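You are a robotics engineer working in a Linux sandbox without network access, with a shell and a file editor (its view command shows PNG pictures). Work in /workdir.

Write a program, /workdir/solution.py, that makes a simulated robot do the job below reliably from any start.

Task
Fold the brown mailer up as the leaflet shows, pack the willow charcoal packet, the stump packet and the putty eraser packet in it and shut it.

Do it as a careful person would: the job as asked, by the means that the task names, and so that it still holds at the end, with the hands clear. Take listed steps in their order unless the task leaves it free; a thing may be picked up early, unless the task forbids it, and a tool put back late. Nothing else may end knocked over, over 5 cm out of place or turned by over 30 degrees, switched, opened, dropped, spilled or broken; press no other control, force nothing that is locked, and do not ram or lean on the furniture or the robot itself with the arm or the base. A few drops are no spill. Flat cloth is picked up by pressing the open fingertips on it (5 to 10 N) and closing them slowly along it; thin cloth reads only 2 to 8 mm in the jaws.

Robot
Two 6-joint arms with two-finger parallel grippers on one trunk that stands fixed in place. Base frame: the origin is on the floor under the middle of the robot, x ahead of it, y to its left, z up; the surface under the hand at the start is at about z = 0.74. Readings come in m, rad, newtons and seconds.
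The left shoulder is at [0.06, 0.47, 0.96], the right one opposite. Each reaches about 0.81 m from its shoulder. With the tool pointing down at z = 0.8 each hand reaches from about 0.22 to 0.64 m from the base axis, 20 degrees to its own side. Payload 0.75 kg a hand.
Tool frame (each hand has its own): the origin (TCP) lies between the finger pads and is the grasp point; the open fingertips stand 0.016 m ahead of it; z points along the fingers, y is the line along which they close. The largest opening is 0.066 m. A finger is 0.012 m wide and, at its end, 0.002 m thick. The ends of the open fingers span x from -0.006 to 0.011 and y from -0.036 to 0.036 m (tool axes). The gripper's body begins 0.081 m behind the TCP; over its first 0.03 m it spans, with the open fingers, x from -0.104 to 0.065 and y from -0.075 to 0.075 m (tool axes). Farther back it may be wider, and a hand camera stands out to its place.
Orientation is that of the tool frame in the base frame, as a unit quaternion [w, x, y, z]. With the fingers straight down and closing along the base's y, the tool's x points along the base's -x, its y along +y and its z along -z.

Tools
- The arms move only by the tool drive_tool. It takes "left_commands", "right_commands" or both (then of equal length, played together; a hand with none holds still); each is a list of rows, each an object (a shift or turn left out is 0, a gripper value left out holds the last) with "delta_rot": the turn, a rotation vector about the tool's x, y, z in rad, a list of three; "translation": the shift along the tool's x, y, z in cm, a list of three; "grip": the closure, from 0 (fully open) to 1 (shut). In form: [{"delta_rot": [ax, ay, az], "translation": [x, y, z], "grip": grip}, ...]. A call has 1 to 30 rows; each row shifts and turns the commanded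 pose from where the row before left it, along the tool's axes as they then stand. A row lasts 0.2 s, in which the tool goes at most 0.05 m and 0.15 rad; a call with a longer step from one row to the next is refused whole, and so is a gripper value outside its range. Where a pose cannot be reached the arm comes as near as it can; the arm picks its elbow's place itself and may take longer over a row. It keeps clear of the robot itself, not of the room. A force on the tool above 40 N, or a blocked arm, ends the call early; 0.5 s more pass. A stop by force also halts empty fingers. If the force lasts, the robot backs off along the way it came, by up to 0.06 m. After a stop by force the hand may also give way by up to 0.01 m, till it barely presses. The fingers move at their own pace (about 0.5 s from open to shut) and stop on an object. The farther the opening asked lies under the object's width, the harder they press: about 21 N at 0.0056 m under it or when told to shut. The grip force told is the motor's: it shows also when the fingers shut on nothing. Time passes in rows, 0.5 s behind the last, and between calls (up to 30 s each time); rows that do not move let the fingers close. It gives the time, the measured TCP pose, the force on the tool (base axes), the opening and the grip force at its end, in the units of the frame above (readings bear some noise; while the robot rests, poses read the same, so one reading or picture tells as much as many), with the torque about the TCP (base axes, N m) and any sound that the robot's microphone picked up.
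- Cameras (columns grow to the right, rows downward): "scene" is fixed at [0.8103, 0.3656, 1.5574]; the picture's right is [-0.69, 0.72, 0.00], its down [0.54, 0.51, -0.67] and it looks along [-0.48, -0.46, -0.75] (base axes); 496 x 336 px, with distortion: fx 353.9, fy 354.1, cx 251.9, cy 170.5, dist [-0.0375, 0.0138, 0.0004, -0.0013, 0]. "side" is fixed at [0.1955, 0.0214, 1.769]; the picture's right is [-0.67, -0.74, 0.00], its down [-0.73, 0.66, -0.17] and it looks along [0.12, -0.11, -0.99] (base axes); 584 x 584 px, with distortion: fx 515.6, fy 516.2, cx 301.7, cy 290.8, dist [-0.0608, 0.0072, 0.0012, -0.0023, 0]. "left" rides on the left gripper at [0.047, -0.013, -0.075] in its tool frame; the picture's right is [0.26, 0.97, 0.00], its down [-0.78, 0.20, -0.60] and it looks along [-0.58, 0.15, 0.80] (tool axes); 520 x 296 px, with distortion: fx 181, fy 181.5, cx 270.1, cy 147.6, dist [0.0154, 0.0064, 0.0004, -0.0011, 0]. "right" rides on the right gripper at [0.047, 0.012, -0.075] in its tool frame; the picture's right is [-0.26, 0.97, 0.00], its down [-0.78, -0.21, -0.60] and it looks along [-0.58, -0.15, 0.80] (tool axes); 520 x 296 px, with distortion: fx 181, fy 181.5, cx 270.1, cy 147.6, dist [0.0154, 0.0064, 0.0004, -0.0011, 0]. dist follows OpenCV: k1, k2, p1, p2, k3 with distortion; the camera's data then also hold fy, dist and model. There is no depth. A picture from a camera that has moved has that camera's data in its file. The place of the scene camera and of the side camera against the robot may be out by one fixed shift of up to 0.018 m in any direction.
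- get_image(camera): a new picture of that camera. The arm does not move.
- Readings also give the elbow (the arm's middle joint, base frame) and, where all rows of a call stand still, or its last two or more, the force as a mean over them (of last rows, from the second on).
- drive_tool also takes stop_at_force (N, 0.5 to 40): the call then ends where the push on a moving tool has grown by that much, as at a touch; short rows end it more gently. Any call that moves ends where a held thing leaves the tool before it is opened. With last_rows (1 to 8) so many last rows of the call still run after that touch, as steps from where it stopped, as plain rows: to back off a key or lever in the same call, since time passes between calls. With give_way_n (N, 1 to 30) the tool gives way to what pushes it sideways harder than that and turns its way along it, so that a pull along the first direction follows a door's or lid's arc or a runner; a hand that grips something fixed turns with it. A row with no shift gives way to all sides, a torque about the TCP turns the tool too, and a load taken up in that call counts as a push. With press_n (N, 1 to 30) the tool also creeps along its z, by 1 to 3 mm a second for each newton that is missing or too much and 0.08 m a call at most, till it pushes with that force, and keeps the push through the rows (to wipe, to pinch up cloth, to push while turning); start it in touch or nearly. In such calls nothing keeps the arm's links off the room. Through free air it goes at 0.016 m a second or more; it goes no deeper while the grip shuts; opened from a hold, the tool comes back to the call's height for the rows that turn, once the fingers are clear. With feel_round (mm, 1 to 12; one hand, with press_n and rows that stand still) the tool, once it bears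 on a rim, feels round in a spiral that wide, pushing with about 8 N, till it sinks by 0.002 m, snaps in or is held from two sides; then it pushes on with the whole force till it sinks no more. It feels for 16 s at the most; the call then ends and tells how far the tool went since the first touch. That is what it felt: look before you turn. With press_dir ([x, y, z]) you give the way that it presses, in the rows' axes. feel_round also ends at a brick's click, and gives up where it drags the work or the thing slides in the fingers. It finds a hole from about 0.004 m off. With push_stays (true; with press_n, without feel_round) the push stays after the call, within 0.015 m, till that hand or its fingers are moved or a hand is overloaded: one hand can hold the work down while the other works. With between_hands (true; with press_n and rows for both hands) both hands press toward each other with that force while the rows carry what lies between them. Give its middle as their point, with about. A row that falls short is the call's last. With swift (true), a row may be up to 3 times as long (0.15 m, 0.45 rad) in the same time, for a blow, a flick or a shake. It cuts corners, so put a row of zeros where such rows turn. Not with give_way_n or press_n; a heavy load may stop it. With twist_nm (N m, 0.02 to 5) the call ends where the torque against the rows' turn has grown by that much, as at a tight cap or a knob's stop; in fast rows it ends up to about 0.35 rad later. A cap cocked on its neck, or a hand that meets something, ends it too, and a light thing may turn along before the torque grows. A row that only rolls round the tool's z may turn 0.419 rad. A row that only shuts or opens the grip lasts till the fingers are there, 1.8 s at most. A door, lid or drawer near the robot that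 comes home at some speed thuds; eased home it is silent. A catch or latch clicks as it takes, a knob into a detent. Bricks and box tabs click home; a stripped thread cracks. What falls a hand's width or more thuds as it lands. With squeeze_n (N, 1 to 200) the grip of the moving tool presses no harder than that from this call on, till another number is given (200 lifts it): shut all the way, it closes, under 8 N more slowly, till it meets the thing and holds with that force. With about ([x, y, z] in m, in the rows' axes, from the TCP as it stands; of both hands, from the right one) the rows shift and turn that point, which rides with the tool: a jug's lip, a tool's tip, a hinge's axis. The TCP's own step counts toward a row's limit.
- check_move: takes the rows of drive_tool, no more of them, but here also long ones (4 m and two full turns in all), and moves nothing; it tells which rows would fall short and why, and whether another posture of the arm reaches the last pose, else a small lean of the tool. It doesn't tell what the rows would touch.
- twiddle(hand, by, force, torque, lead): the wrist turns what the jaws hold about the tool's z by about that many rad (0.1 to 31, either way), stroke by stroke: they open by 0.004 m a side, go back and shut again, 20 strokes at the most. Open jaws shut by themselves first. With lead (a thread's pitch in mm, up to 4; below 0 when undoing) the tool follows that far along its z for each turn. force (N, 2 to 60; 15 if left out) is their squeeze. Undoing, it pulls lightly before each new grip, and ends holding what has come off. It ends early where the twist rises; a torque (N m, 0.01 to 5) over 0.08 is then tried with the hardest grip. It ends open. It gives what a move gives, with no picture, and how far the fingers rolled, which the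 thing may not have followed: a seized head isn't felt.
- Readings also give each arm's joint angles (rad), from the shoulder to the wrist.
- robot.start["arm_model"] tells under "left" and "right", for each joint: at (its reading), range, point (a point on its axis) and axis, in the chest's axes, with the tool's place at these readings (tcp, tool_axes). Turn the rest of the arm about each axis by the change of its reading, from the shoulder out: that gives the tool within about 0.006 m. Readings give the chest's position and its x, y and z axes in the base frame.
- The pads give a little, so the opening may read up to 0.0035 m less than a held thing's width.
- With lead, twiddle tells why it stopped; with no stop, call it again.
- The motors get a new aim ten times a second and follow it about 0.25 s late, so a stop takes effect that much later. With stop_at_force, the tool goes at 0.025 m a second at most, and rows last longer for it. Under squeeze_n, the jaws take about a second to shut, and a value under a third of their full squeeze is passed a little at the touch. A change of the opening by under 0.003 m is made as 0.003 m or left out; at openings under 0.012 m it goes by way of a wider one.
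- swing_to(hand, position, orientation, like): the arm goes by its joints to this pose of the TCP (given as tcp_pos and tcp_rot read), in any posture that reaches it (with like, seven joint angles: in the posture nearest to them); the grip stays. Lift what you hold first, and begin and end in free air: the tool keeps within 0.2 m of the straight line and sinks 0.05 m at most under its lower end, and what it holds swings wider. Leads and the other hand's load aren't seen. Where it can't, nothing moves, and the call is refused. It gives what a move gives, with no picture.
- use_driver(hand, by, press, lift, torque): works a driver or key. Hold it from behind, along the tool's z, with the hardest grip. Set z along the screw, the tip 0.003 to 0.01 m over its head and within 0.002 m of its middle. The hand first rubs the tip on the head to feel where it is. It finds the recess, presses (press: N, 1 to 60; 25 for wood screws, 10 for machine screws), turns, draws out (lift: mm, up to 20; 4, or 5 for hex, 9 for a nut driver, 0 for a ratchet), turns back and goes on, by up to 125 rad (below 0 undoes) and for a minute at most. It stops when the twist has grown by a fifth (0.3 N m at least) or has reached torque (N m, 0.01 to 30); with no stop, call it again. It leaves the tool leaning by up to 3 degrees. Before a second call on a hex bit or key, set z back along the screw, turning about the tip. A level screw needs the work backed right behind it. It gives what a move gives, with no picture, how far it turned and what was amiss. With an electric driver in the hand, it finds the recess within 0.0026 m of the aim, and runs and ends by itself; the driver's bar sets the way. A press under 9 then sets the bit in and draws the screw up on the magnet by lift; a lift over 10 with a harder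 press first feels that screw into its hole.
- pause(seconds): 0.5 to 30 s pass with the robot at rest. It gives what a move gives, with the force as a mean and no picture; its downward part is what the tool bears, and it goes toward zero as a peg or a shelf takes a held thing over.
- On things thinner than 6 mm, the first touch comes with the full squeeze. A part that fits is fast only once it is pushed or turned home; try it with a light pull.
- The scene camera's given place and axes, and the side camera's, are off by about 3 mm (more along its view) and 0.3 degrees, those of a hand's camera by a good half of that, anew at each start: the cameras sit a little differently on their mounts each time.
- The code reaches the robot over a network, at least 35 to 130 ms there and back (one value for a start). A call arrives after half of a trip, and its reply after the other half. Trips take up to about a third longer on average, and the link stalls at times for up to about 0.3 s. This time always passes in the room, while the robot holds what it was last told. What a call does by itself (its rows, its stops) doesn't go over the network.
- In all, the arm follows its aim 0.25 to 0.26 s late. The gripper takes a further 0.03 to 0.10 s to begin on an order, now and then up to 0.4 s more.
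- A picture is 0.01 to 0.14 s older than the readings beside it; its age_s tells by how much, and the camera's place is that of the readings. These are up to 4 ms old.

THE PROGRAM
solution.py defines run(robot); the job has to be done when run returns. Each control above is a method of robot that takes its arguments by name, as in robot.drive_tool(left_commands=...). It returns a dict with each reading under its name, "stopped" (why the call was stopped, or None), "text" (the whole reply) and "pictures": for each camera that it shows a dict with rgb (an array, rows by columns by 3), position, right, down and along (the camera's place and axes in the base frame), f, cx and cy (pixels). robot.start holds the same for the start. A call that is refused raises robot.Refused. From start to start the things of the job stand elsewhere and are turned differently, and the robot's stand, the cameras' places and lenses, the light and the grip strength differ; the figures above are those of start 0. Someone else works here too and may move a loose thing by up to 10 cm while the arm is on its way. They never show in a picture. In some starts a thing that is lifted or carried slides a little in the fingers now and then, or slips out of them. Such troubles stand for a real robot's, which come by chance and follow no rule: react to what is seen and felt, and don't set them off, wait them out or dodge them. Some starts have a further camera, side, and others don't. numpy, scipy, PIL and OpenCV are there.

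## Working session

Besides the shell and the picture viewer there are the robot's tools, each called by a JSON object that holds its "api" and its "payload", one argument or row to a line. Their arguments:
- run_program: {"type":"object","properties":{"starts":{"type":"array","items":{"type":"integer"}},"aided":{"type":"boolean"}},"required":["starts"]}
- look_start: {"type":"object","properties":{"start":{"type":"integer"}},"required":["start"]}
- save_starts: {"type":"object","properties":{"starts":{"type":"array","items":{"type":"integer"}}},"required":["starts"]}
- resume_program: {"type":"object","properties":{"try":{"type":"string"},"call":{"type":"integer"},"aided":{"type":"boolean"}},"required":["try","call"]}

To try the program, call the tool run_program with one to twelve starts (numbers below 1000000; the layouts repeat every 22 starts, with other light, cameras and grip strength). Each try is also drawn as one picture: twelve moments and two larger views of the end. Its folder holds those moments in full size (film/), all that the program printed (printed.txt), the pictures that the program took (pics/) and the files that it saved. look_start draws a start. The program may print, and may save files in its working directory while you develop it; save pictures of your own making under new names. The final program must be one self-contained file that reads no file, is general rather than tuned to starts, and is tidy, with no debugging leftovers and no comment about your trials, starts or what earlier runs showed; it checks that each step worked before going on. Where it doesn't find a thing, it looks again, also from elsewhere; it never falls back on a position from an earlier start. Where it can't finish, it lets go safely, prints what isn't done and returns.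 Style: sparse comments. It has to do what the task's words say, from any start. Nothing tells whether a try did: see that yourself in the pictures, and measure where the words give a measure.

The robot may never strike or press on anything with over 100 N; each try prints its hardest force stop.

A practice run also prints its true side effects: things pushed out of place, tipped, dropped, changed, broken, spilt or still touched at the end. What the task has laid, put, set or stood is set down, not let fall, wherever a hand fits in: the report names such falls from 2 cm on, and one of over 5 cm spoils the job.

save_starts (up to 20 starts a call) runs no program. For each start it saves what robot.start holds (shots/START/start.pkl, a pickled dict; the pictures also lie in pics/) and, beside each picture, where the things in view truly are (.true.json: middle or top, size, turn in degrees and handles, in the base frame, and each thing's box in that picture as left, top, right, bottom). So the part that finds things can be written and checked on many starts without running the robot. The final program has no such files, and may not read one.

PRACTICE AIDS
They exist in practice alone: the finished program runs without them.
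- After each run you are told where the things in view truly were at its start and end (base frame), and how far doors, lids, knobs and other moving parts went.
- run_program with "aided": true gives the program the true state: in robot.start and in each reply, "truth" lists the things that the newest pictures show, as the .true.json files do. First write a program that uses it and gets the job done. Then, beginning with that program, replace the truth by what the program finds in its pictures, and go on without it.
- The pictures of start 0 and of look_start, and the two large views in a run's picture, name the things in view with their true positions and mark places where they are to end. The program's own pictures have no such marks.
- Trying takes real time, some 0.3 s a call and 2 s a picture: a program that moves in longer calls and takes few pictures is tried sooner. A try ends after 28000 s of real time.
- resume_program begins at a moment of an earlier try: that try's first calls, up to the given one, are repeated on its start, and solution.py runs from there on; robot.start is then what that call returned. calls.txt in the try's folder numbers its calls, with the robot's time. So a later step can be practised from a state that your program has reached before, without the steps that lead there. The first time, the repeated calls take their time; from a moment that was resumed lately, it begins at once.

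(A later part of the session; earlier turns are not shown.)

```bash
cd /workdir && cat src/job.py src/plan.py
```

```text
from see import *
from plan import *

# Azimuth from the way out from the shoulder, tilt, roll and distance of the pictures for calibration.
SURVEY = ((0, 0, 0, 360), (-35, 25, 70, 290), (0, 40, 150, 280), (50, 30, 0, 270), (35, 25, -70, 290), (0, 15, -140, 260), (-50, 35, 0, 270))
# Where the mailer is best worked on, if there is room.
FLAT, LEFT, RIGHT, PACKING = (372, 225, -7), (385, 148, 0), (375, 115, 0), (370, 90, -5)
PACKETS = {"willow charcoal": (115, 40, 16), "stump": (105, 36, 16), "putty eraser": (50, 40, 16)}


class Job(Steps):
    def __init__(self, robot):
        self.left, self.right = Arm(robot, "left"), Arm(robot, "right")
        self.left.other, self.right.other = self.right, self.left
        self.room, self.box = Room(), Mailer(375, 150, 0)

    def clearance(self, arm):
        """A function that tells how near the arm comes to anything at each of some joint positions."""
        others, girth = arm.other.cloud(arm.other.q_aim, arm.other.opening)
        things, forearm = cKDTree(np.vstack([self.box.surface(10), others[girth == 0]])), cKDTree(others[girth > 0])

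        def gaps(joints, opening):
            points, girth = arm.cloud(joints, opening)
            near = [tree.query(points, distance_upper_bound=120)[0] for tree in (things, forearm)]
            return (np.min([near[0], near[1] - 40, self.room.gap(points), points[..., 2] - TABLE], 0) - girth).min(-1)

        return gaps

    def travel(self, arm, pose, opening=None):
        """Through free air to pose, by the shortest of a few ways that keeps clear of everything."""
        gaps, (p0, R0), (p1, R1), routes = self.clearance(arm), arm.aim(), pose, []
        upright = [(np.array([330, 300 * arm.side, 1000]), lean(-40 * arm.side, 15))]
        for via in ([], upright):
            for up, out, back in ((0, 0, 0), (50, 0, 0), (0, 0, 50), (30, 60, 0), (110, 0, 0), (90, 120, 0)):
                shift = [0, out * arm.side, up]
                ends = [[(p + shift - R[:, 2] * back, R)] for p, R in ((p0, R0), (p1, R1))]
                ends = [end if up + back and arm.solve(*end[0])[1] > 0 else [] for end in ends]
                joints = arm.arc(ends[0] + via + ends[1] + [pose])
                cost = (np.maximum(28 - gaps(joints, max(arm.opening, opening or 0)), 0) ** 2).sum()
                routes.append((cost + 4 * len(joints), joints))
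                if cost < 4:
                    break
            if cost < 4:
                break
        arm.drive(min(routes, key=lambda route: route[0])[1], opening)

    def park(self, arm):
        self.travel(arm, (np.array([260.0, 560.0 * arm.side, 980.0]), lean(20 * arm.side, 10)), OPEN)

    def snap(self, arm):
        return View(arm, arm.robot.get_image(camera=arm.name)["pictures"][arm.name])

    def view(self, arm, target, azimuth, tilt, roll=0, distance=290):
        """A picture of target from about that direction and distance."""
        gaps, changes = self.clearance(arm), grid(np.arange(-60, 61, 15), [-10, 0, 10, 20, 30], [0, 40, 80])
        for turned, tilted, farther in changes[np.argsort(length(changes * [1, 1.5, 0.5]), kind="stable")]:
            R = lean(azimuth + turned, tilt + tilted, roll)
            p = target - R @ ([43, -12 * arm.side, -91] + (distance + farther) * np.array([-0.27, 0.08 * arm.side, 0.96]))
            q, slack = arm.solve(p, R)
            if slack > 3 and gaps(q, OPEN) > 30:
                self.travel(arm, (p, R), OPEN)
                break
        return self.snap(arm)

    def outward(self, arm, target):
        return np.degrees(np.arctan2(*(target - arm.shoulder)[1::-1]))

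    def calibrate(self):
        """Finds the flat blank, and by pictures of it from all round where the hands truly are."""
        outlines, views = [], []
        for arm, attitudes in ((self.left, SURVEY[:-1]), (self.right, SURVEY), (self.left, SURVEY[-1:])):
            self.park(arm.other)
            for azimuth, *rest in attitudes:
                target = self.box.at(40, 0)
                view = self.view(arm, target, self.outward(arm, target) + azimuth * arm.side, rest[0], rest[1] * arm.side, rest[2])
                box = find_box([view], self.box, *((56, 12) if outlines else (182, 54)))
                box, outline = fit([view], box, {}, place=(0.01, 0.01, 0.01), nudge=(30, 6), reaches=(16, 12, 8, 5, 3, 2.5))
                self.report("survey", box.agreement, view)
                if box.agreement > 0.5:
                    outlines += outline
                    self.box, error = calibrate((self.left, self.right), outlines, self.box if len(outlines) > 1 else box)
        self.room.measure(self.box)
        return error

    def look(self, arm, loose=None, azimuth=-60, target=(10, 30, 50)):
        u, v, z = target
        view = self.view(arm, self.box.at(u, v * arm.side, z), self.box.yaw + azimuth * arm.side, 25)
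        self.box = locate([view], self.box, loose or {})

    def room_for(self, script):
        return Rehearsal(self, script).margins(self.box.place[None])[0]

    def shift(self, home, script):
        """Slides the held box to where there is room for the steps of script; tells whether it moved."""
        place, margin = Rehearsal(self, script).best_place(self.box.place, home)
        self.report("station", place, margin)
        moving = length(place - self.box.place) > 0
        if moving:
            self.carry(self.left if self.left.holds else self.right, place)
        return moving

    def station(self, home, script):
        holder = self.left if self.left.holds else self.right
        if self.shift(home, script):
            self.lift(holder, -3)
            self.look(holder.other)

    def report(self, *_):
        pass

    def start_ear(self, wall):
        for tilt in (2.4, 2.0, 2.8, 2.4):
            if self.box.angles[f"left {wall} ear"] > 16:
                break
            self.pinch_ear(wall, tilt)
            self.look(self.left, {f"left {wall} ear": (0, 45)}, target=(10, 60, 0))
        self.take_ear(wall)

    def walls(self):
        def room(wall):
            return self.room_for(lambda steps: (steps.pinch_ear(wall), steps.take_ear(wall), steps.drop_ear()))

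        def back(steps):
            steps.raise_wall("back")
            steps.fold_wall("back")
            steps.pinch_ear("front")
            steps.take_ear("front")

        def front(steps):
            steps.raise_wall("front")
            steps.fold_wall("front")

        L = self.left
        for _ in range(4):
            self.report("room", room("back"), room("front"))
            if max(room("back"), room("front")) > 4:
                break
            self.drag(np.r_[(FLAT - self.box.place)[:2] / 2, 0])
            self.look(L, target=(10, 60, 0))
        if room("back") < min(8, room("front")):
            self.start_ear("front")
            self.shift(FLAT, lambda steps: (steps.drop_ear(), steps.pinch_ear("back"), steps.take_ear("back")))
            self.drop_ear()
            self.look(L, {"left front ear": (0, 45)}, target=(10, 60, 0))
        for wall, script in (("back", back), ("front", front)):
            self.start_ear(wall)
            self.shift(FLAT, script)
            self.raise_wall(wall)
            self.look(L, {wall: (0, 60), f"left {wall} ear": (0, 50)})
            self.fold_wall(wall, 25 if wall == "front" else 0)
            self.look(L, {wall: (20, 100), f"left {wall} ear": (-30, 40)})

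    def left_side(self):
        L, R = self.left, self.right

        def first(steps):
            steps.hold(steps.right, "front")

        def front_ear(steps):
            steps.sweep_ear(steps.left, "front")
            steps.let_go(steps.right)
            steps.hold(steps.right, "back")

        if self.room_for(first) < 5:
            self.hold(L, "front")
            self.shift(LEFT, first)
            self.let_go(L)
            self.look(L)
        self.hold(R, "front")
        self.station(LEFT, front_ear)
        self.carry(R, angle=79)
        self.look(L)
        self.sweep_ear(L, "front")
        self.carry(R, angle=89)
        self.let_go(R)
        self.look(L, {"left front ear": (0, 110)})
        self.hold(R, "back")
        self.station(LEFT, lambda steps: steps.sweep_ear(steps.left, "back"))
        self.sweep_ear(L, "back", 0)
        self.look(L, {"left back ear": (0, 110)})
        self.station(LEFT, lambda steps: steps.raise_side(steps.left))
        self.raise_side(L)
        self.carry(R, angle=89)
        self.lift(R, -2)
        self.look(L, {"left outer": (0, 90)})
        self.station(LEFT, lambda steps: (steps.roll_side(steps.left), steps.let_go(steps.right)))
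        self.roll_side(L)
        self.let_go(R)
        self.look(L)

    def right_side(self):
        L, R = self.left, self.right
        self.hold(L, "front")
        for wall in ("back", "front"):
            self.station(RIGHT, lambda steps: steps.sweep_ear(steps.right, wall))
            self.sweep_ear(R, wall)
            self.look(R, {f"right {wall} ear": (0, 110)})
        self.station(RIGHT, lambda steps: steps.raise_side(steps.right))
        self.raise_side(R)
        self.lift(L, -2)
        self.look(R, {"right outer": (0, 90)})
        self.station(RIGHT, lambda steps: steps.roll_side(steps.right))
        self.roll_side(R)
        self.look(R)

    def pack(self):
        L, R = self.left, self.right
        self.station(PACKING, lambda steps: steps.bend_lid())
        self.bend_lid()
        self.look(R, {"lid": (-60, 10)})
        self.station(PACKING, lambda steps: [steps.put(steps.box.at(-3, 5, z), steps.box.lean(90, 22, 180)) for z in (10, 42)])
        for level, name in enumerate(PACKETS):
            centre, yaw = self.find_packet(name)
            goal = self.box.at(-3, 5, CARD + 16 * level + 7)
            options = [(lean(yaw + end, tilt, roll), self.box.lean(90, tilt, roll))
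                       for tilt in (22, 28, 34)[:level + 1] for roll in (180, 0) for end in (0, 180)]
            slack = [min(R.solve(centre, a)[1], R.solve(centre + UP * 90, a)[1], R.solve(goal, b)[1], 10) for a, b in options]
            self.report("packet", name, max(slack))
            attitude, in_box = options[np.argmax(slack)]
            self.pick(centre - UP, attitude)
            self.put(goal, in_box)
            self.look(R)

    def lid(self):
        L, R = self.left, self.right

        def script(steps):
            steps.let_go(steps.left)
            steps.hold(steps.left, "lid")
            steps.carry(steps.left, angle=0)
            steps.fold_wing(steps.right, True)
            steps.let_go(steps.left)
            steps.fold_wing(steps.left)
            steps.carry(steps.right, angle=28)
            steps.fold_tuck()
            steps.let_go(steps.right)
            steps.shut_lid()

        self.station(RIGHT, script)
        self.let_go(L)
        self.look(R, {"lid": (-60, 10)}, target=(40, 0, 90))
        self.hold(L, "lid")
        self.carry(L, angle=0)
        self.look(R, target=(40, 0, 90))
        self.fold_wing(R, True)
        self.let_go(L)
        self.look(L, target=(40, 0, 90))
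        self.fold_wing(L)
        self.carry(R, angle=28)
        self.look(L, {"left wing": (0, 120)}, target=(20, 0, 90))
        self.fold_tuck()
        self.let_go(R)
        self.shut_lid()
        self.look(L, {"lid": (0, 95)})
from steps import *


def outside(gaps):
    return length(np.maximum(gaps, 0)) + np.minimum(gaps.max(-1), 0)


def placed(points, places):
    """Points about the origin, turned and shifted to each of the places."""
    return points @ rz(-np.radians(places[:, 2])) + (places * [1, 1, 0])[:, None]


def thinned(points, cell=12):
    return points[np.unique(np.round(points / cell), axis=0, return_index=True)[1]]


class Room:
    """What the hands and the card have to keep off: the robot's platform, the leaflet, the board with its packets."""

    def __init__(self):
        self.near, self.far, self.board = 190.0, 648.0, None

    def measure(self, blank):
        x = blank.edges()[:, 0]
        self.near, self.far = x.min(), max(self.far, x.min() + 450, x.max() + 25)

    def gap(self, points):
        x, z = points[..., 0], points[..., 2]
        gap = np.minimum(outside(np.stack([x - 185, z - 833], -1)), self.far + 0.68 * np.maximum(z - TABLE - 28, 0) - x)
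        if self.board is None:
            return gap
        local = abs((points - [*self.board[:2], TABLE]) @ rz(np.radians(self.board[2])))
        return np.min([gap, outside(local - [70, 130, 18]), outside(local - [58, 105, 34])], 0)


class Ghost:
    """Stands in for an arm while steps are rehearsed, and notes its poses."""

    def __init__(self, arm, box):
        self.arm, self.name, self.side, self.width, self.softness = arm, arm.name, arm.side, 50.0, arm.softness
        self.opening, self.holds, self.raised = arm.opening, arm.holds, arm.raised
        self.poses, self.openings, self.legs = [], [], []
        if arm.holds:
            p, R = arm.aim()
            self.move((box.local(p) + UP * TABLE, box.axes.T @ R))

    def play(self, poses, opening=None, **_):
        self.openings += list(np.broadcast_to(self.opening if opening is None else opening, len(poses)))
        self.poses += poses
        self.opening = self.openings[-1]

    def move(self, *way, opening=None, **_):
        self.play(list(way), opening)

    def jaws(self, opening, **_):
        self.opening = opening

    def aim(self):
        return self.poses[-1]

    def solve(self, *_):
        return None, 0

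    def rest(self, *_):
        pass

    now, anchor, settle, wait = aim, rest, rest, rest

    def slack(self, places):
        p, R = map(np.array, zip(*self.poses))
        q, slack = self.arm.solve(placed(p, places), rz(np.radians(places[:, 2]))[:, None] @ R)
        jumps = abs(np.diff(q, axis=1, prepend=q[:, :1])).max(2)
        jumps[:, self.legs] = 0
        return np.where(jumps.max(1) > 2.5, -50, slack.min(1))

    def sweep(self):
        return np.vstack([self.arm.hand(w) @ R.T + p for (p, R), w in zip(self.poses, self.openings)])


class Rehearsal(Steps):
    """Goes through steps with the mailer at the origin and without moving, to tell where there is room for them."""

    def __init__(self, job, script):
        self.left, self.right = Ghost(job.left, job.box), Ghost(job.right, job.box)
        self.left.other, self.right.other = self.right, self.left
        self.room, self.box = job.room, job.box.moved((0, 0, 0))
        card = self.box.edges()
        self.card = thinned(card[(card[:, 2] < TABLE + 50) | (card[:, 0] > 150)])
        self.rests = np.array([(-51, -88, 0), (-51, 88, 0) if self.box.angles["front"] > 60 else (-96, 133, 0)])
        script(self)

    def travel(self, arm, pose, opening=None):
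        arm.legs.append(len(arm.poses))
        arm.move(pose, opening=opening)

    def margins(self, places, card=np.zeros((0, 3))):
        ghosts = [ghost for ghost in (self.left, self.right) if ghost.poses]
        margins = np.min([ghost.slack(places) for ghost in ghosts], 0)
        hands = thinned(np.vstack([ghost.sweep() for ghost in ghosts]))
        points = np.vstack([hands[(hands[:, 2] < 870) | (hands[:, 0] > 180)], card])
        for i in np.nonzero(margins > -5)[0]:
            margins[i] = min(margins[i], self.room.gap(placed(points, places[i:i + 1])).min())
        return margins

    def best_place(self, start, home):
        """A place near home that has room for the steps and that the card can be slid to from start, and that room."""
        places = np.vstack([start, grid(np.arange(320, 461, 14.0), np.arange(40, 311, 18), np.arange(-35, 22, 7))])
        margins = np.minimum(self.margins(places, self.card), placed(self.rests, places)[..., 0].min(1) - self.room.near + 20)
        worth = np.minimum(margins, 15) - length((places - home) * [1, 1, 4]) / 16
        worth[0] += 3
        for i in np.argsort(-worth):
            gaps = self.room.gap(placed(self.card, np.linspace(start, places[i], 9))).min(1)
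            if gaps.min() >= min(gaps[0], gaps[-1], 12) - 2:
                return places[i], margins[i]
```

```bash
cd /workdir && cat src/see.py dev/harness.py
```

```text
from model import *


def sample(image, pixels, outside=0.0):
    return map_coordinates(image, [pixels[..., 1], pixels[..., 0]], order=1, cval=outside)


class View:
    """A wrist camera's picture, without distortion and with both hands marked."""

    def __init__(self, arm, picture):
        self.arm, self.q = arm, arm.q.copy()
        self.focal = np.array([picture["f"], picture.get("fy", picture["f"])], float)
        self.centre = np.array([picture["cx"], picture["cy"]], float)
        K = np.array([[self.focal[0], 0, self.centre[0]], [0, self.focal[1], self.centre[1]], [0, 0, 1]])
        rgb, lens = np.asarray(picture["rgb"], np.float32), np.array(picture.get("dist", np.zeros(5)), float)
        rgb, framed = cv2.undistort(rgb, K, lens), cv2.undistort(np.ones_like(rgb[..., 0]), K, lens)
        self.colour = np.log(gaussian_filter(rgb, (0.7, 0.7, 0)) + 10)
        self.warmth, self.light = self.colour[..., 0] - self.colour[..., 2], self.colour.mean(2)
        p, R = arm.forward(self.q)
        axes = Rotation.from_matrix(np.array([picture["right"], picture["down"], picture["along"]]).T).as_matrix()
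        self.mount = (1000 * np.array(picture["position"]) - p) @ R, R.T @ axes
        self.free = self.without_hands(np.uint8(framed > 0.99))
        neutral = np.percentile(self.warmth[self.free > 0], 25)
        self.card = np.clip((self.warmth - neutral - 0.19) / 0.07, -1, 1) * self.free
        self.spots = 4 * np.argwhere(self.free[::4, ::4])[:, ::-1]

    def camera(self, nudge=np.zeros(6)):
        arm = self.arm
        p, R = arm.forward(self.q + arm.offsets)
        R_camera = R @ self.mount[1] @ turn(np.radians(arm.mount[3:] + nudge[3:]))
        return p + arm.shift + R @ (self.mount[0] + arm.mount[:3]) + nudge[:3], R_camera

    def project(self, points, camera=None):
        p, R = camera or self.camera()
        x = (points - p) @ R
        return x[..., :2] / np.maximum(x[..., 2:], 1) * self.focal + self.centre

    def rays(self, pixels, camera):
        return np.c_[(pixels - self.centre) / self.focal, np.ones(len(pixels))] @ camera[1].T

    def without_hands(self, free):
        camera, other = self.camera(), self.arm.other
        for arm, parts in ((self.arm, fingers(self.arm.width)), (other, fingers(other.width) + other.body)):
            p, R = arm.now()
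            for part in parts:
                points = part @ R.T + p
                points = points[(points - camera[0]) @ camera[1][:, 2] > 12]
                if len(points) > 2:
                    cv2.fillConvexPoly(free, cv2.convexHull(np.int32(self.project(points, camera))), 0)
        return cv2.erode(free, np.ones((5, 5)), borderValue=0).astype(np.float32)


def search(views, maps, points, weights, places):
    """The place (x, y, yaw) at which a pattern of points best agrees with the maps, and its score."""
    scores = np.zeros(len(places))
    for i in range(0, len(places), 2000):
        some = places[i:i + 2000]
        world = points @ rz(-np.radians(some[:, 2])) + np.c_[some[:, :2], np.full(len(some), TABLE)][:, None]
        for view, image in zip(views, maps):
            pixels = np.clip(view.project(world) + 0.5, 0, np.array(image.shape[::-1]) - 1).astype(int)
            scores[i:i + 2000] += image[pixels[..., 1], pixels[..., 0]] @ weights
    return places[scores.argmax()], scores.max()


def around(place, reach, step, turn_reach, turn_step):
    shifts = np.arange(-reach, reach + step / 2, step)
    return place + grid(shifts, shifts, np.arange(-turn_reach, turn_reach + turn_step / 2, turn_step))


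def find_box(views, box, reach, turn_reach):
    points, maps = box.local(box.surface(18)), [view.card for view in views]
    place = search(views, maps, points, np.ones(len(points)), around(box.place, reach, 14, turn_reach, 6))[0]
    return box.moved(search(views, maps, points, np.ones(len(points)), around(place, 12, 4, 6, 2))[0])


class Outline:
    """The mailer's edges that a view should show."""

    def __init__(self, view, box, camera):
        self.view = view
        R, t = box.frames()
        faces, R = R[:, :, 2], R[EDGE_PANEL]
        points, outward, face = apply(R, EDGE_POINT) + t[EDGE_PANEL], apply(R, EDGE_NORMAL), R[:, :, 2]
        pixels = view.project(points, camera)
        along = view.project(points + np.cross(face, outward), camera) - pixels
        normals = along[:, ::-1] * [1, -1] / np.maximum(length(along), 1e-6)[:, None]

        def across(way):
            return np.sign(((view.project(points + way, camera) - pixels) * normals).sum(1))[:, None]

        normals = normals * across(outward)
        inside = box.hit(camera[0], view.rays(pixels - 2 * normals, camera))[0]
        beyond, depth = box.hit(camera[0], view.rays(pixels + 3 * normals, camera))
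        flush = (abs((faces[beyond] * face).sum(1)) > cos(25)) & (abs(depth - (points - camera[0]) @ camera[1][:, 2]) < 10)
        shown = (inside == EDGE_PANEL) & ((beyond < 0) | ~flush) & (sample(view.free, pixels) > 0.99)
        self.panel, self.local = EDGE_PANEL[shown], (EDGE_POINT + across(face) * UP * CARD / 2)[shown]
        self.normals, self.outer, self.span = normals[shown], beyond[shown] < 0, length(along[shown])
        self.pixels = view.project(self.points(box), camera)

    def points(self, box):
        R, t = box.frames()
        return apply(R[self.panel], self.local) + t[self.panel]

    def match(self, reach):
        """For each edge point, how far along its normal the picture has an edge, and how clear that is (0 to 1)."""
        steps = np.arange(-reach - 1.5, reach + 1.6, 0.5)
        line = self.pixels[:, None] + steps[:, None] * self.normals[:, None]
        warmth, light, free = (sample(image, line) for image in (self.view.warmth, self.view.light, self.view.free))
        contrast = np.where(self.outer[:, None], (warmth[:, :-4] - warmth[:, 4:]) / 0.16, abs(light[:, :-4] - light[:, 4:]) / 0.25)
        contrast *= free[:, :-4] * free[:, 4:] > 0.99
        steps, i = steps[2:-2], np.arange(len(line))
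        peaks = (contrast[:, 1:-1] >= contrast[:, :-2]) & (contrast[:, 1:-1] > contrast[:, 2:])
        k = 1 + (peaks * np.minimum(contrast[:, 1:-1], 1.5) * np.exp(-0.5 * (steps[1:-1] / reach) ** 2)).argmax(1)
        before, at, after = contrast[i, k - 1], contrast[i, k], contrast[i, k + 1]
        fine = np.clip((after - before) / (4 * at - 2 * before - 2 * after + 1e-9), -0.5, 0.5)
        return steps[k] + fine / 2, peaks[i, k - 1] * np.clip(2 * at - 0.6, 0, 1)


def fit(views, box, spread, place=(8, 8, 4), nudge=(0.4, 0.08), reaches=(12, 8, 5, 3, 2.5)):
    """Fits the mailer to the edges in the views. The numbers tell how far off the angles, the place and each camera may be."""
    names = list(spread)
    sigma = np.r_[place, list(spread.values()), np.tile(np.repeat(nudge, 3), len(views))]
    x, n = np.zeros(len(sigma)), 3 + len(names)

    def state(x):
        angles = {name: box.angles[name] + change for name, change in zip(names, x[3:])}
        return box.moved(box.place + x[:3]).folded(angles), [v.camera(d) for v, d in zip(views, x[n:].reshape(-1, 6))]

    def drawn(x):
        model, cameras = state(x)
        return np.concatenate([(o.view.project(o.points(model), c) * o.normals).sum(1) for o, c in zip(outlines, cameras)])

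    for reach in reaches:
        model, cameras = state(x)
        outlines = [Outline(view, model, camera) for view, camera in zip(views, cameras)]
        matches = [outline.match(reach) for outline in outlines]
        offsets, clear = np.concatenate(matches, axis=1)
        trust = clear * np.concatenate([np.where(o.outer, 1, 0.4) * np.minimum(o.span / 0.6, 1) for o in outlines])
        here = drawn(x)
        J = np.array([(drawn(x + step) - here) / 0.05 for step in 0.05 * np.eye(len(x))]).T
        change = np.zeros(len(x))
        for scale in (reach / 2, reach / 3, reach / 4, reach / 4):
            weights = trust / (1 + ((J @ change - offsets) / scale) ** 2) / max(1, reach / 3) ** 2
            H = J.T @ (J * weights[:, None]) + np.diag(sigma ** -2.0)
            change = np.linalg.solve(H, J.T @ (weights * offsets) - x / sigma ** 2)
        x = x + change
    good = (abs(J @ change - offsets) < 1.2) & (clear > 0)
    outer = np.concatenate([o.outer for o in outlines])
    for outline, (offsets, clear) in zip(outlines, matches):
        outline.seen, outline.clear = outline.pixels + offsets[:, None] * outline.normals, clear
    model = state(x)[0]
    model.agreement = good[outer].sum() / (outer.sum() + 20)
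    model.doubt = dict(zip(names, np.sqrt(np.diag(np.linalg.inv(H)))[3:]))
    return model, outlines


def calibrate(arms, outlines, box):
    """Fits joint offsets, shoulder shifts, camera mounts and the place of the flat blank to all its outlines so far."""
    sigma = np.r_[np.radians([1.5, 1, 1, 4, 4, 4]), 10, 10, 4, 1.6, 1.6, 1.6, 0.16, 0.16, 0.16]
    points = [box.local(outline.points(box)) for outline in outlines]

    def errors(x):
        for arm, values in zip(arms, x[3:].reshape(2, -1) * sigma):
            arm.offsets, arm.shift, arm.mount = np.split(values, [6, 9])
        model = box.moved(x[:3])
        return [((o.view.project(p @ model.axes.T + model.at(0, 0)) - o.seen) * o.normals).sum(1)[o.clear > 0.5]
                for o, p in zip(outlines, points)]

    def cost(x):
        e = np.concatenate(errors(x))
        return np.r_[e / (1 + (e / 0.7) ** 2) ** 0.25, x[3:]]

    x = np.concatenate([box.place] + [np.r_[arm.offsets, arm.shift, arm.mount] / sigma for arm in arms])
    x = least_squares(cost, x, method="lm", max_nfev=12 * len(x)).x
    return box.moved(x[:3]), max(np.median(abs(e)) for e in errors(x))


def evidence(views, box):
    """How well this state of the mailer explains the brown areas and the edges in the views."""
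    score = 0
    for view in views:
        camera = view.camera()
        covered = box.hit(camera[0], view.rays(view.spots, camera))[0] >= 0
        outline = Outline(view, box, camera)
        offsets, clear = outline.match(3)
        score += 2 * view.card[view.spots[covered, 1], view.spots[covered, 0]].sum()
        score += 5 * outline.span @ (clear * np.exp(-(offsets / 2.5) ** 2) - 0.35)
    return score


def locate(views, box, loose):
    """The mailer near box as the views show it; loose gives the range for each crease that may be anywhere."""
    spread = {name: 6 if name in loose else 3 for name, angle in box.angles.items() if name in loose or abs(angle) > 3}
    found = []
    for start in (box, find_box(views, box, 28, 12)):
        model = fit(views, start, spread)[0]
        for name, (low, high) in loose.items():
            options = [model.folded({name: angle}) for angle in np.arange(low, high + 1, 5)]
            model = max([model] + options, key=partial(evidence, views))
        angles = {name: model.angles[name] for name in loose}
        found.append(fit(views, box.moved(model.place).folded(angles), spread, reaches=(8, 5, 3, 2.5))[0])
    return max(found, key=partial(evidence, views))


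def plate(half_length, half_width, height, step):
    """Points on a rectangle and on a band round it, with weights that reward the first and punish the second."""
    inside = block((2 - half_length, half_length - 2), (2 - half_width, half_width - 2), step=step)
    band = block((-half_length - step, half_length + step), (-half_width - step, half_width + step), step=step)
    band = band[(abs(band) - [half_length, half_width]).max(1) > step / 2]
    points = np.vstack([inside, band])
    return np.c_[points, np.full(len(points), height)], np.r_[np.ones(len(inside)), -np.ones(len(band))]
"dev job: logging, checkpoints, truth beside the estimate"
import sys,os,pickle,inspect,time; sys.path[:0]=['/workdir/src','/workdir/dev']
from job import *
import job
np.set_printoptions(precision=1,suppress=True,linewidth=220)
_log=[None]
def P(*a):
    if _log[0] is None: _log[0]=open('log.txt','w')
    print(*a,file=_log[0],flush=True)
def short(n): return n.replace('brown mailer ','').replace('lid wing','wing').replace('tuck flap','tuck').replace('wall top','top').replace(' wall','')
PIVOT={'front':(-51.5,0),'back':(51.5,0),'lid':(114.5,0),'tuck':(214.3,0)}
for n,s in (('left',1),('right',-1)):
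    PIVOT.update({n+' front ear':(-83.7,s*85),n+' back ear':(83.7,s*85),n+' wing':(162.85,s*77.1),n+' outer':(0,s*88.3),n+' top':(0,s*151.25),n+' inner':(0,s*158.1)})
class Spy:
    "counts and logs the calls"
    def __init__(s,robot,n=0,check=True): s.r=robot; s.n=n; s.start=robot.start; s.Refused=robot.Refused; s.check=check; s.t=0; s.truth={}; s.last=None; s.pic=None
    def __getattr__(s,name):
        if name.startswith('__'): raise AttributeError(name)
        def f(**k):
            if name=='drive_tool' and s.check:
                c=s.r.check_move(**{a:b for a,b in k.items() if a.endswith('commands')}); s.n+=1
                if c['text']!='every row is in reach': P('  CHECK',s.n,c['text'][:300])
            o=getattr(s.r,name)(**k); s.n+=1
            if name!='get_image':
                s.t=o.get('t',s.t); s.last=o
                t=[l for l in o['text'].split('\n') if l and not l.startswith(('left','right','chest','t:','stops so'))]
                if t or o['stopped']: P('  call',s.n,str(t or o['stopped'])[:250])
            else: s.truth={short(t['name']):t for t in o.get('truth',[])}; s.pic=o['pictures'][k['camera']]
            return o
        return f
def truth_box(S,old):
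    m=S.get('brown mailer'); ang={k:t['now'] for k,t in S.items() if k in PANELS and 'now' in t}
    A=dict(old.angles) if old else dict.fromkeys(PANELS,0.0); A.update(ang); M=Mailer(0,0,0,A)
    a=[];x=[]
    if m: a.append([0,0]); x.append(m['centre'][:2])
    for k in ang:
        p=PANELS[k][0]; ok=True
        while p!='base': ok&=p in ang; p=PANELS[p][0]
        if ok: a.append(M.on(k,*PIVOT[k])[:2]); x.append(S[k]['pivot'][:2])
    if len(a)<3: return Mailer(*old.place,A)
    a=np.array(a)@[1,1j]; x=1000*np.array(x)@[1,1j]; yaw=np.angle(((x-x.mean())*(a-a.mean()).conj()).sum()); c=x.mean()-np.exp(1j*yaw)*a.mean()
    return Mailer(c.real,c.imag,np.degrees(yaw),A)
def ab(k): return k.replace('left ','L').replace('right ','R').replace('front ear','fe').replace('back ear','be')
def show(b,S=None): return '(%.0f %.0f %.1f) '%tuple(b.place)+' '.join('%s=%.0f%s'%(ab(k),a,'?' if S and k not in S else '') for k,a in b.angles.items() if abs(a)>1.7)
DRY=False
class Dev(Job):
    notes=True; use_truth=True; gauge=np.zeros(3); extra=('scene',)
    @property
    def spy(s): return s.left.robot
    def G(s,place):
        "true place -> own frame"
        return np.r_[(rz(np.radians(s.gauge[2]))@[*place[:2],0])[:2]+s.gauge[:2],place[2]+s.gauge[2]]
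    def true(s,cams,S=None):
        S=dict(S or {})
        for c in cams: s.spy.get_image(camera=c); S.update(s.spy.truth)
        return S
    def tbox(s,S):
        b=truth_box(S,s.box)
        return b if (b.place==s.box.place).all() else b.moved(s.G(b.place))
    def report(s,tag,*a):
        P(tag,*['%.2f'%x if isinstance(x,float) else x for x in a if not isinstance(x,View)])
    def snap(s,arm):
        v=super().snap(arm); v.picture=s.spy.pic; v.truth=s.spy.truth; v.n=s.spy.n; s.views=getattr(s,'views',[])[-3:]+[v]
        pickle.dump(dict(arm=arm.name,pic=s.spy.pic,arms=[{k:x for k,x in a.__dict__.items() if k not in('robot','other')} for a in (s.left,s.right)],truth=v.truth,box=s.box,gauge=s.gauge),open('v%04d.pkl'%v.n,'wb'))
        return v
    def calibrate(s):
        e=super().calibrate(); S=s.true(('scene',),s.spy.truth)
        if 'brown mailer' in S:
            t=truth_box(S,None); a=s.box.yaw-t.yaw; s.gauge=np.r_[s.box.place[:2]-(rz(np.radians(a))@[t.x,t.y,0])[:2],a]
            P('CAL err %.2f'%e,'box',s.box.place,'true',t.place,*[f'{a.name} {np.degrees(a.offsets)} {a.shift} {a.mount[:3]}' for a in (s.left,s.right)])
    def board_truth(s):
        S={short(t['name']):t for t in s.spy.start['truth']}
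        if 'stump packet' not in S: S=s.true(('right',),S)
        t=S['stump packet']; s.room.board=s.G([*(1000*np.array(t['centre'][:2])),t['yaw']])
    def look(s,arm,loose=None,*a,**k):
        before=s.box; t0=time.process_time(); super().look(arm,loose,*a,**k); est=s.box; v=s.views[-1]; s.box=before
        S=s.true(s.extra,v.truth); b=s.tbox(S); m=S.get('brown mailer',{}); step=[f.function for f in inspect.stack(0)[1:3]]
        pickle.dump(dict(views=[v.n],before=before,loose=loose or {},truth=b,seen=list(S),est=est),open('l%04d.pkl'%v.n,'wb'))
        P('look',arm.name[0],'#%d t%.0f'%(v.n,s.spy.t),show(b,S),'z %.0f'%(1000*m.get('centre',[0,0,0])[2]-741.4),'tilt',m.get('tilt'),'| err',est.place-b.place,'ag %.2f'%est.agreement,
          ' '.join('%s%+.0f'%(ab(k),est.angles[k]-b.angles[k]) for k in b.angles if k in S and abs(est.angles[k]-b.angles[k])>2.5),'cpu %.1f'%(time.process_time()-t0))
        s.box=b if s.use_truth else est
    def find_packet(s,name):
        R=s.right; c=np.r_[s.room.board[:2],770]; v=s.view(R,c,s.outward(R,c),0,0,300); t=s.true(('scene',),v.truth)[name+' packet']; p=s.G([*(1000*np.array(t['centre'][:2])),t['yaw']])
        return np.r_[p[:2],1000*t['centre'][2]],p[2]
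    def note(s,tag):
        if not s.notes: return
        S=s.true(('scene',)); b=s.tbox(S)
        P('   ',tag,'#%d'%s.spy.n,show(b,S),*[f'| {a.name[0]} at {b.local(a.now()[0])} err {(a.now()[0]-a.aim()[0])@b.axes} w {a.width:.1f}' for a in (s.left,s.right) if length(b.local(a.now()[0]))<250])
    def tips(s,tag,arm=None):
        if not s.notes: return
        a=arm or s.left; S=s.true((a.name,)); b=s.tbox(S); p,R=a.now(); T=[b.local(p+k*R[:,1]*a.width/2) for k in (1,-1)]
        P('   ',tag,'#%d'%s.spy.n,show(b,S),'tips',*T,'w %.1f'%a.width,'err',(p-a.aim()[0])@b.axes,'F',s.spy.last[a.name+'_contact_force'])
    def tab(s,tag,a):
        if not s.notes: return
        h=a.name; S=s.true((h,)); b=s.tbox(S); A=[b.angles[f'{h} {k}'] for k in ('outer','top','inner')]
        P('   ',tag,'#%d'%s.spy.n,np.array(A),'tab',b.local(b.on(h+' inner',0,a.side*222.1))[1:].round(2).tolist(),'w %.1f'%a.width,'at',b.local(a.now()[0]),'f/b %.0f %.0f'%(b.angles['front'],b.angles['back']),'tilt',S.get('brown mailer',{}).get('tilt'),[k for k in ('outer','top','inner') if f'{h} {k}' not in S] or '')
    def save(s,name):
        r=s.spy; s.left.robot=s.right.robot=None; s.views=[]; pickle.dump((s.__dict__,r.n),open(name+'.pkl','wb')); s.left.robot=s.right.robot=r; P('SAVED',name,'call',r.n)
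def begin(robot,resume=None,cls=Dev,check=True):
    if type(robot).__name__=='Fake': return robot.dry(resume)
    if resume:
        d,n=pickle.load(open('/workdir/runs/'+resume+'.pkl','rb')); J=cls.__new__(cls); J.__dict__.update(d); J.left.robot=J.right.robot=Spy(robot,n,check); J.left.pressing=J.right.pressing=False
        return J
    return cls(Spy(robot,0,check))

def guarded(f):
    import traceback
    def run(robot):
        try: f(robot)
        except Exception as e:
            if type(robot).__name__=='Fake': raise
            P('ENDED',type(e).__name__,e,[f'{t.name}:{t.lineno}' for t in traceback.extract_tb(e.__traceback__)][2:])
    return run
```

```bash
cd /workdir && cat dev/dry.py dev/log.sh dev/vis.py dev/mont.py dev/truth.py; cat solution.py; nproc; free -g; ls runs | tail -20
```

```text
"kinematic dry run with clearances: python3 dev/dry.py START [script] [-v]"
import sys,os,pickle,runpy,inspect; sys.path[:0]=['/workdir/src','/workdir/dev']
from harness import *
from truth import truth
KD=cKDTree
def boxpts(x,y,z,st=7):
    g=[np.linspace(a,b,max(2,int(abs(b-a)/st)+1)) for a,b in (x,y,z)]; G=np.stack(np.meshgrid(*g,indexing='ij'),-1)
    m=np.zeros(G.shape[:3],bool); m[[0,-1]]=m[:,[0,-1]]=m[:,:,[0,-1]]=True; return G[m]
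def body(side):
    B={'rail':boxpts((-35,25),(-75,75),(-97,-130)),'motor':boxpts((-32,32),(-36,36),(-130,-230),10),'lump':boxpts((-110,-55),(-25,25),(-100,-165)),'cam':boxpts((30,65),(-13*side-18,-13*side+18),(-88,-118))}
    return np.vstack(list(B.values()))-[4,0,0],sum([[k]*len(v) for k,v in B.items()],[])
BODY={'left':body(1),'right':body(-1)}
def fing(w):
    o=[]
    for b in np.r_[0:97:4]:
        x0,x1=-3-0.275*b,11+0.26*b; y0,y1=w/2+0.07*b,w/2+np.interp(b,[0,50,75,97],[2,22,26,30])
        o+=[(x-4,s*y,-b) for x in np.linspace(x0,x1,5) for y in (y0,y1) for s in (1,-1)]
    return np.array(o)
def links(a,q): e,w,_=a.links(q); return np.vstack([np.linspace(a.shoulder,e,15),np.linspace(e,w,20)])
class DryJob(Job):
    def report(s,tag,*a):
        if tag!='survey': s.fake.say.append((tag,*a))
    def snap(s,arm): return None
    def save(s,n): pass
    def board_truth(s): t=s.fake.T['stump packet']; s.room.board=np.array([*(1000*np.array(t['centre'][:2])),t['yaw']])
    def calibrate(s):
        for arm,att in ((s.left,SURVEY[:-1]),(s.right,SURVEY),(s.left,SURVEY[-1:])):
            s.park(arm.other)
            for az,*r in att: t=s.box.at(40,0); s.view(arm,t,s.outward(arm,t)+az*arm.side,r[0],r[1]*arm.side,r[2])
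        s.room.measure(s.box)
    def find_packet(s,name):
        R=s.right; c=np.r_[s.room.board[:2],770]; s.view(R,c,s.outward(R,c),0,0,300); t=s.fake.T[name+' packet']; return 1000*np.array(t['centre']),t['yaw']
def still(views,box,loose): box.agreement=1; box.doubt=dict.fromkeys(PANELS,1); return box
job.locate=still
class Fake:
    class Refused(Exception): pass
    def __init__(s,i):
        s.start=pickle.load(open(f'/workdir/shots/{i}/start.pkl','rb')); s.T=truth(i); s.t=0; s.rep={}; s.key=None; s.say=[]
    def dry(s,resume):
        J=DryJob(s); J.fake=s; J.box=truth_box({short(k):t for k,t in s.T.items()},None)
        if resume: J.__dict__.update(pickle.load(open('/workdir/runs/'+resume+'.pkl','rb'))[0]); J.left.robot=J.right.robot=s
        s.J=J; s.A={a.name:a for a in (J.left,J.right)}; s.q={h:a.q.copy() for h,a in s.A.items()}; s.w={h:a.opening for h,a in s.A.items()}; s.queue={h:[] for h in s.A}
        row=getattr(Arm.rows,'orig',Arm.rows)
        def f(a,q,opening): s.queue[a.name].append((q,opening)); return row(a,q,opening)
        f.orig=row; Arm.rows=f; return J
    def out(s):
        o={'text':'','stopped':None,'t':s.t}
        for h,a in s.A.items():
            q=s.q[h]; g=-a.side; o[h+'_joint angles']=[g*q[0],q[1],0,q[2],g*q[3],q[4],g*q[5]]; o[h+'_tcp_pos']=a.forward(q)[0]/1000; o[h+'_contact_force']=[0,0,0]; o[h+'_gripper_width']=max(s.w[h],s.grasp(h))/1000
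        return o
    def grasp(s,h):
        st=[f.function for f in inspect.stack(0)]
        return 54 if 'pinch_ear' in st else 39 if 'pick' in st or 'put' in st else 3
    def pause(s,seconds): s.t+=seconds; return s.out()
    def cloud(s,h):
        p,R=s.A[h].pose(s.q[h]); return BODY[h][0]@R.T+p,fing(s.w[h])@R.T+p,links(s.A[h],s.q[h])
    def put(s,k,v,info=''):
        r=s.rep.setdefault(s.key,{})
        if k not in r or v<r[k][0]: r[k]=(v,info)
    def drive_tool(s,**k):
        st=[(f.function,f.lineno) for f in inspect.stack(0) if f.filename.endswith(('steps.py','job.py'))]
        s.key=(st[-1][1],'/'.join(f for f,_ in st[::-1])); travel=st[0][0]=='travel'
        box=s.J.box; tree=KD(box.surface(4)); room=s.J.room
        for h in s.A:
            for r in k.get(h+'_commands',[]):
                assert np.linalg.norm(r['translation'])<=5 and np.linalg.norm(r['delta_rot'])<=0.15,('long row',s.key,r)
            if not s.queue[h]: continue
            o='left' if h=='right' else 'right'; ob,of,ol=s.cloud(o); t1,t2=KD(np.vstack([ob,of])),KD(ol)
            for q,w in s.queue[h]:
                s.q[h]=q.copy(); s.w[h]=float(w); s.t+=0.2; b,f,l=s.cloud(h); bf=np.vstack([b,f]); N=BODY[h][1]; at=box.local(s.A[h].pose(q)[0]).round(); u=dict(distance_upper_bound=100)
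                s.put('hand',min(t1.query(bf[::3],**u)[0].min(),t2.query(bf[::5],**u)[0].min()-40,t1.query(l,**u)[0].min()-40,t2.query(l)[0].min()-80),at)
                s.put('room',room.gap(bf).min(),bf[room.gap(bf).argmin()].round()); s.put('wrist',room.gap(l[15:]).min()-35,at)
                if travel or '-v' in sys.argv:
                    s.put('table',b[:,2].min()-TABLE,N[b[:,2].argmin()]); d=tree.query(b,distance_upper_bound=15)[0]; s.put('card>'+N[d.argmin()],d.min(),at)
                if travel: s.put('card>finger',tree.query(f,distance_upper_bound=15)[0].min(),at)
            s.queue[h]=[]
        s.t+=0.7
        return s.out()
    def report(s,lim=10):
        print(' ; '.join(' '.join('%.0f'%x if isinstance(x,(float,int)) else str(x.round().astype(int)) if hasattr(x,'round') else x[:6] for x in t[1:]) for t in s.say))
        for k,r in s.rep.items():
            t=[f'{n} {v:.0f} {i}' for n,(v,i) in r.items() if v<lim]
            if t: print('   ',k[0],k[1],'|','; '.join(t))
        print('    time %.0f'%s.t)
if __name__=='__main__':
    os.makedirs('/tmp/dry',exist_ok=True); os.chdir('/tmp/dry'); a=[x for x in sys.argv[2:] if x[0]!='-']
    for i in sys.argv[1].split(','):
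        F=Fake(int(i)); print('start',i)
        try: runpy.run_path(a[0] if a else '/workdir/solution.py')['run'](F)
        except Trouble as e: print('TROUBLE',e,F.key)
        finally: F.report()
cd /workdir; d=$(ls -d runs/*_start* | tail -1); echo $d; cat $d/log.txt | sed -E 's/ (Lfe|Lbe|Rfe|Rbe|Louter|Router|Ltop|Rtop|Linner|Rinner)=[0-9]+\??//g'
import sys; sys.path[:0]=['/workdir/src','/workdir/dev']
from see import *
def picture(view,s=2):
    im=np.clip(np.exp(view.colour)-10,0,255).astype(np.uint8)[:,:,::-1].copy(); im=cv2.resize(im,None,fx=s,fy=s,interpolation=cv2.INTER_CUBIC)
    c,_=cv2.findContours(cv2.resize(view.free,None,fx=s,fy=s,interpolation=cv2.INTER_NEAREST).astype(np.uint8),cv2.RETR_LIST,cv2.CHAIN_APPROX_SIMPLE); cv2.drawContours(im,c,-1,(255,0,255),1); return im
def dots(im,px,col,s=2,r=1):
    for p in px: cv2.circle(im,tuple(np.int32(np.clip((p+0.5)*s-0.5,-1e4,1e4)*8)),r*8,col,-1,cv2.LINE_AA,3)
def draw(view,box,s=2,outline=None):
    im=picture(view,s); o=outline or Outline(view,box,view.camera()); dots(im,o.pixels[o.outer],(0,255,0),s); dots(im,o.pixels[~o.outer],(255,255,0),s); return im
class Bot:
    def __init__(s,start): s.start=start
def arms(start):
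    b=Bot(start); L,R=Arm(b,'left'),Arm(b,'right'); L.other,R.other=R,L; return L,R
import sys,cv2,numpy as np
def mont(files,out,cols=4,scale=1.0,labels=None):
    ims=[cv2.imread(f) if isinstance(f,str) else f for f in files]
    ims=[cv2.resize(i,None,fx=scale,fy=scale,interpolation=cv2.INTER_AREA if scale<1 else cv2.INTER_CUBIC) for i in ims]
    h=max(i.shape[0] for i in ims); w=max(i.shape[1] for i in ims)
    rows=(len(ims)+cols-1)//cols
    M=np.zeros((rows*h,cols*w,3),np.uint8)
    for k,i in enumerate(ims):
        r,c=divmod(k,cols); M[r*h:r*h+i.shape[0],c*w:c*w+i.shape[1]]=i
        lab=labels[k] if labels else (files[k].split('/')[-1] if isinstance(files[k],str) else str(k))
        cv2.putText(M,str(lab),(c*w+3,r*h+14),0,0.45,(0,255,255),1)
    cv2.imwrite(out,M)
if __name__=='__main__':
    mont(sys.argv[4:],sys.argv[1],int(sys.argv[2]),float(sys.argv[3]))
import json,glob,pickle,numpy as np
def truth(i):
    T={}
    for f in glob.glob(f'/workdir/shots/{i}/pics/*.true.json'):
        for t in json.load(open(f))['things']: T[t['name']]=t
    return T
def start(i): return pickle.load(open(f'/workdir/shots/{i}/start.pkl','rb'))
import sys; sys.path.insert(0,'/workdir/dev')
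from harness import *
@guarded
def run(robot):
    J=begin(robot); J.calibrate(); J.board_truth(); J.save('a')
    J.walls(); J.save('b'); J.left_side(); J.save('c'); J.right_side(); J.save('d'); J.pack(); J.save('e'); J.lid()
2
               total        used        free      shared  buff/cache   available
Mem:               3           0           3           0           0           3
Swap:              0           0           0
065_start6
066_start6
067_start6
068_start6
069_start6
070_start6
071_start6
072_start6
073_start12
073_start6
074_start6
075_start12
075_start6
075_start8
076_start8
077_start6
078_start8
079_start6
080_start18
080_start6
```

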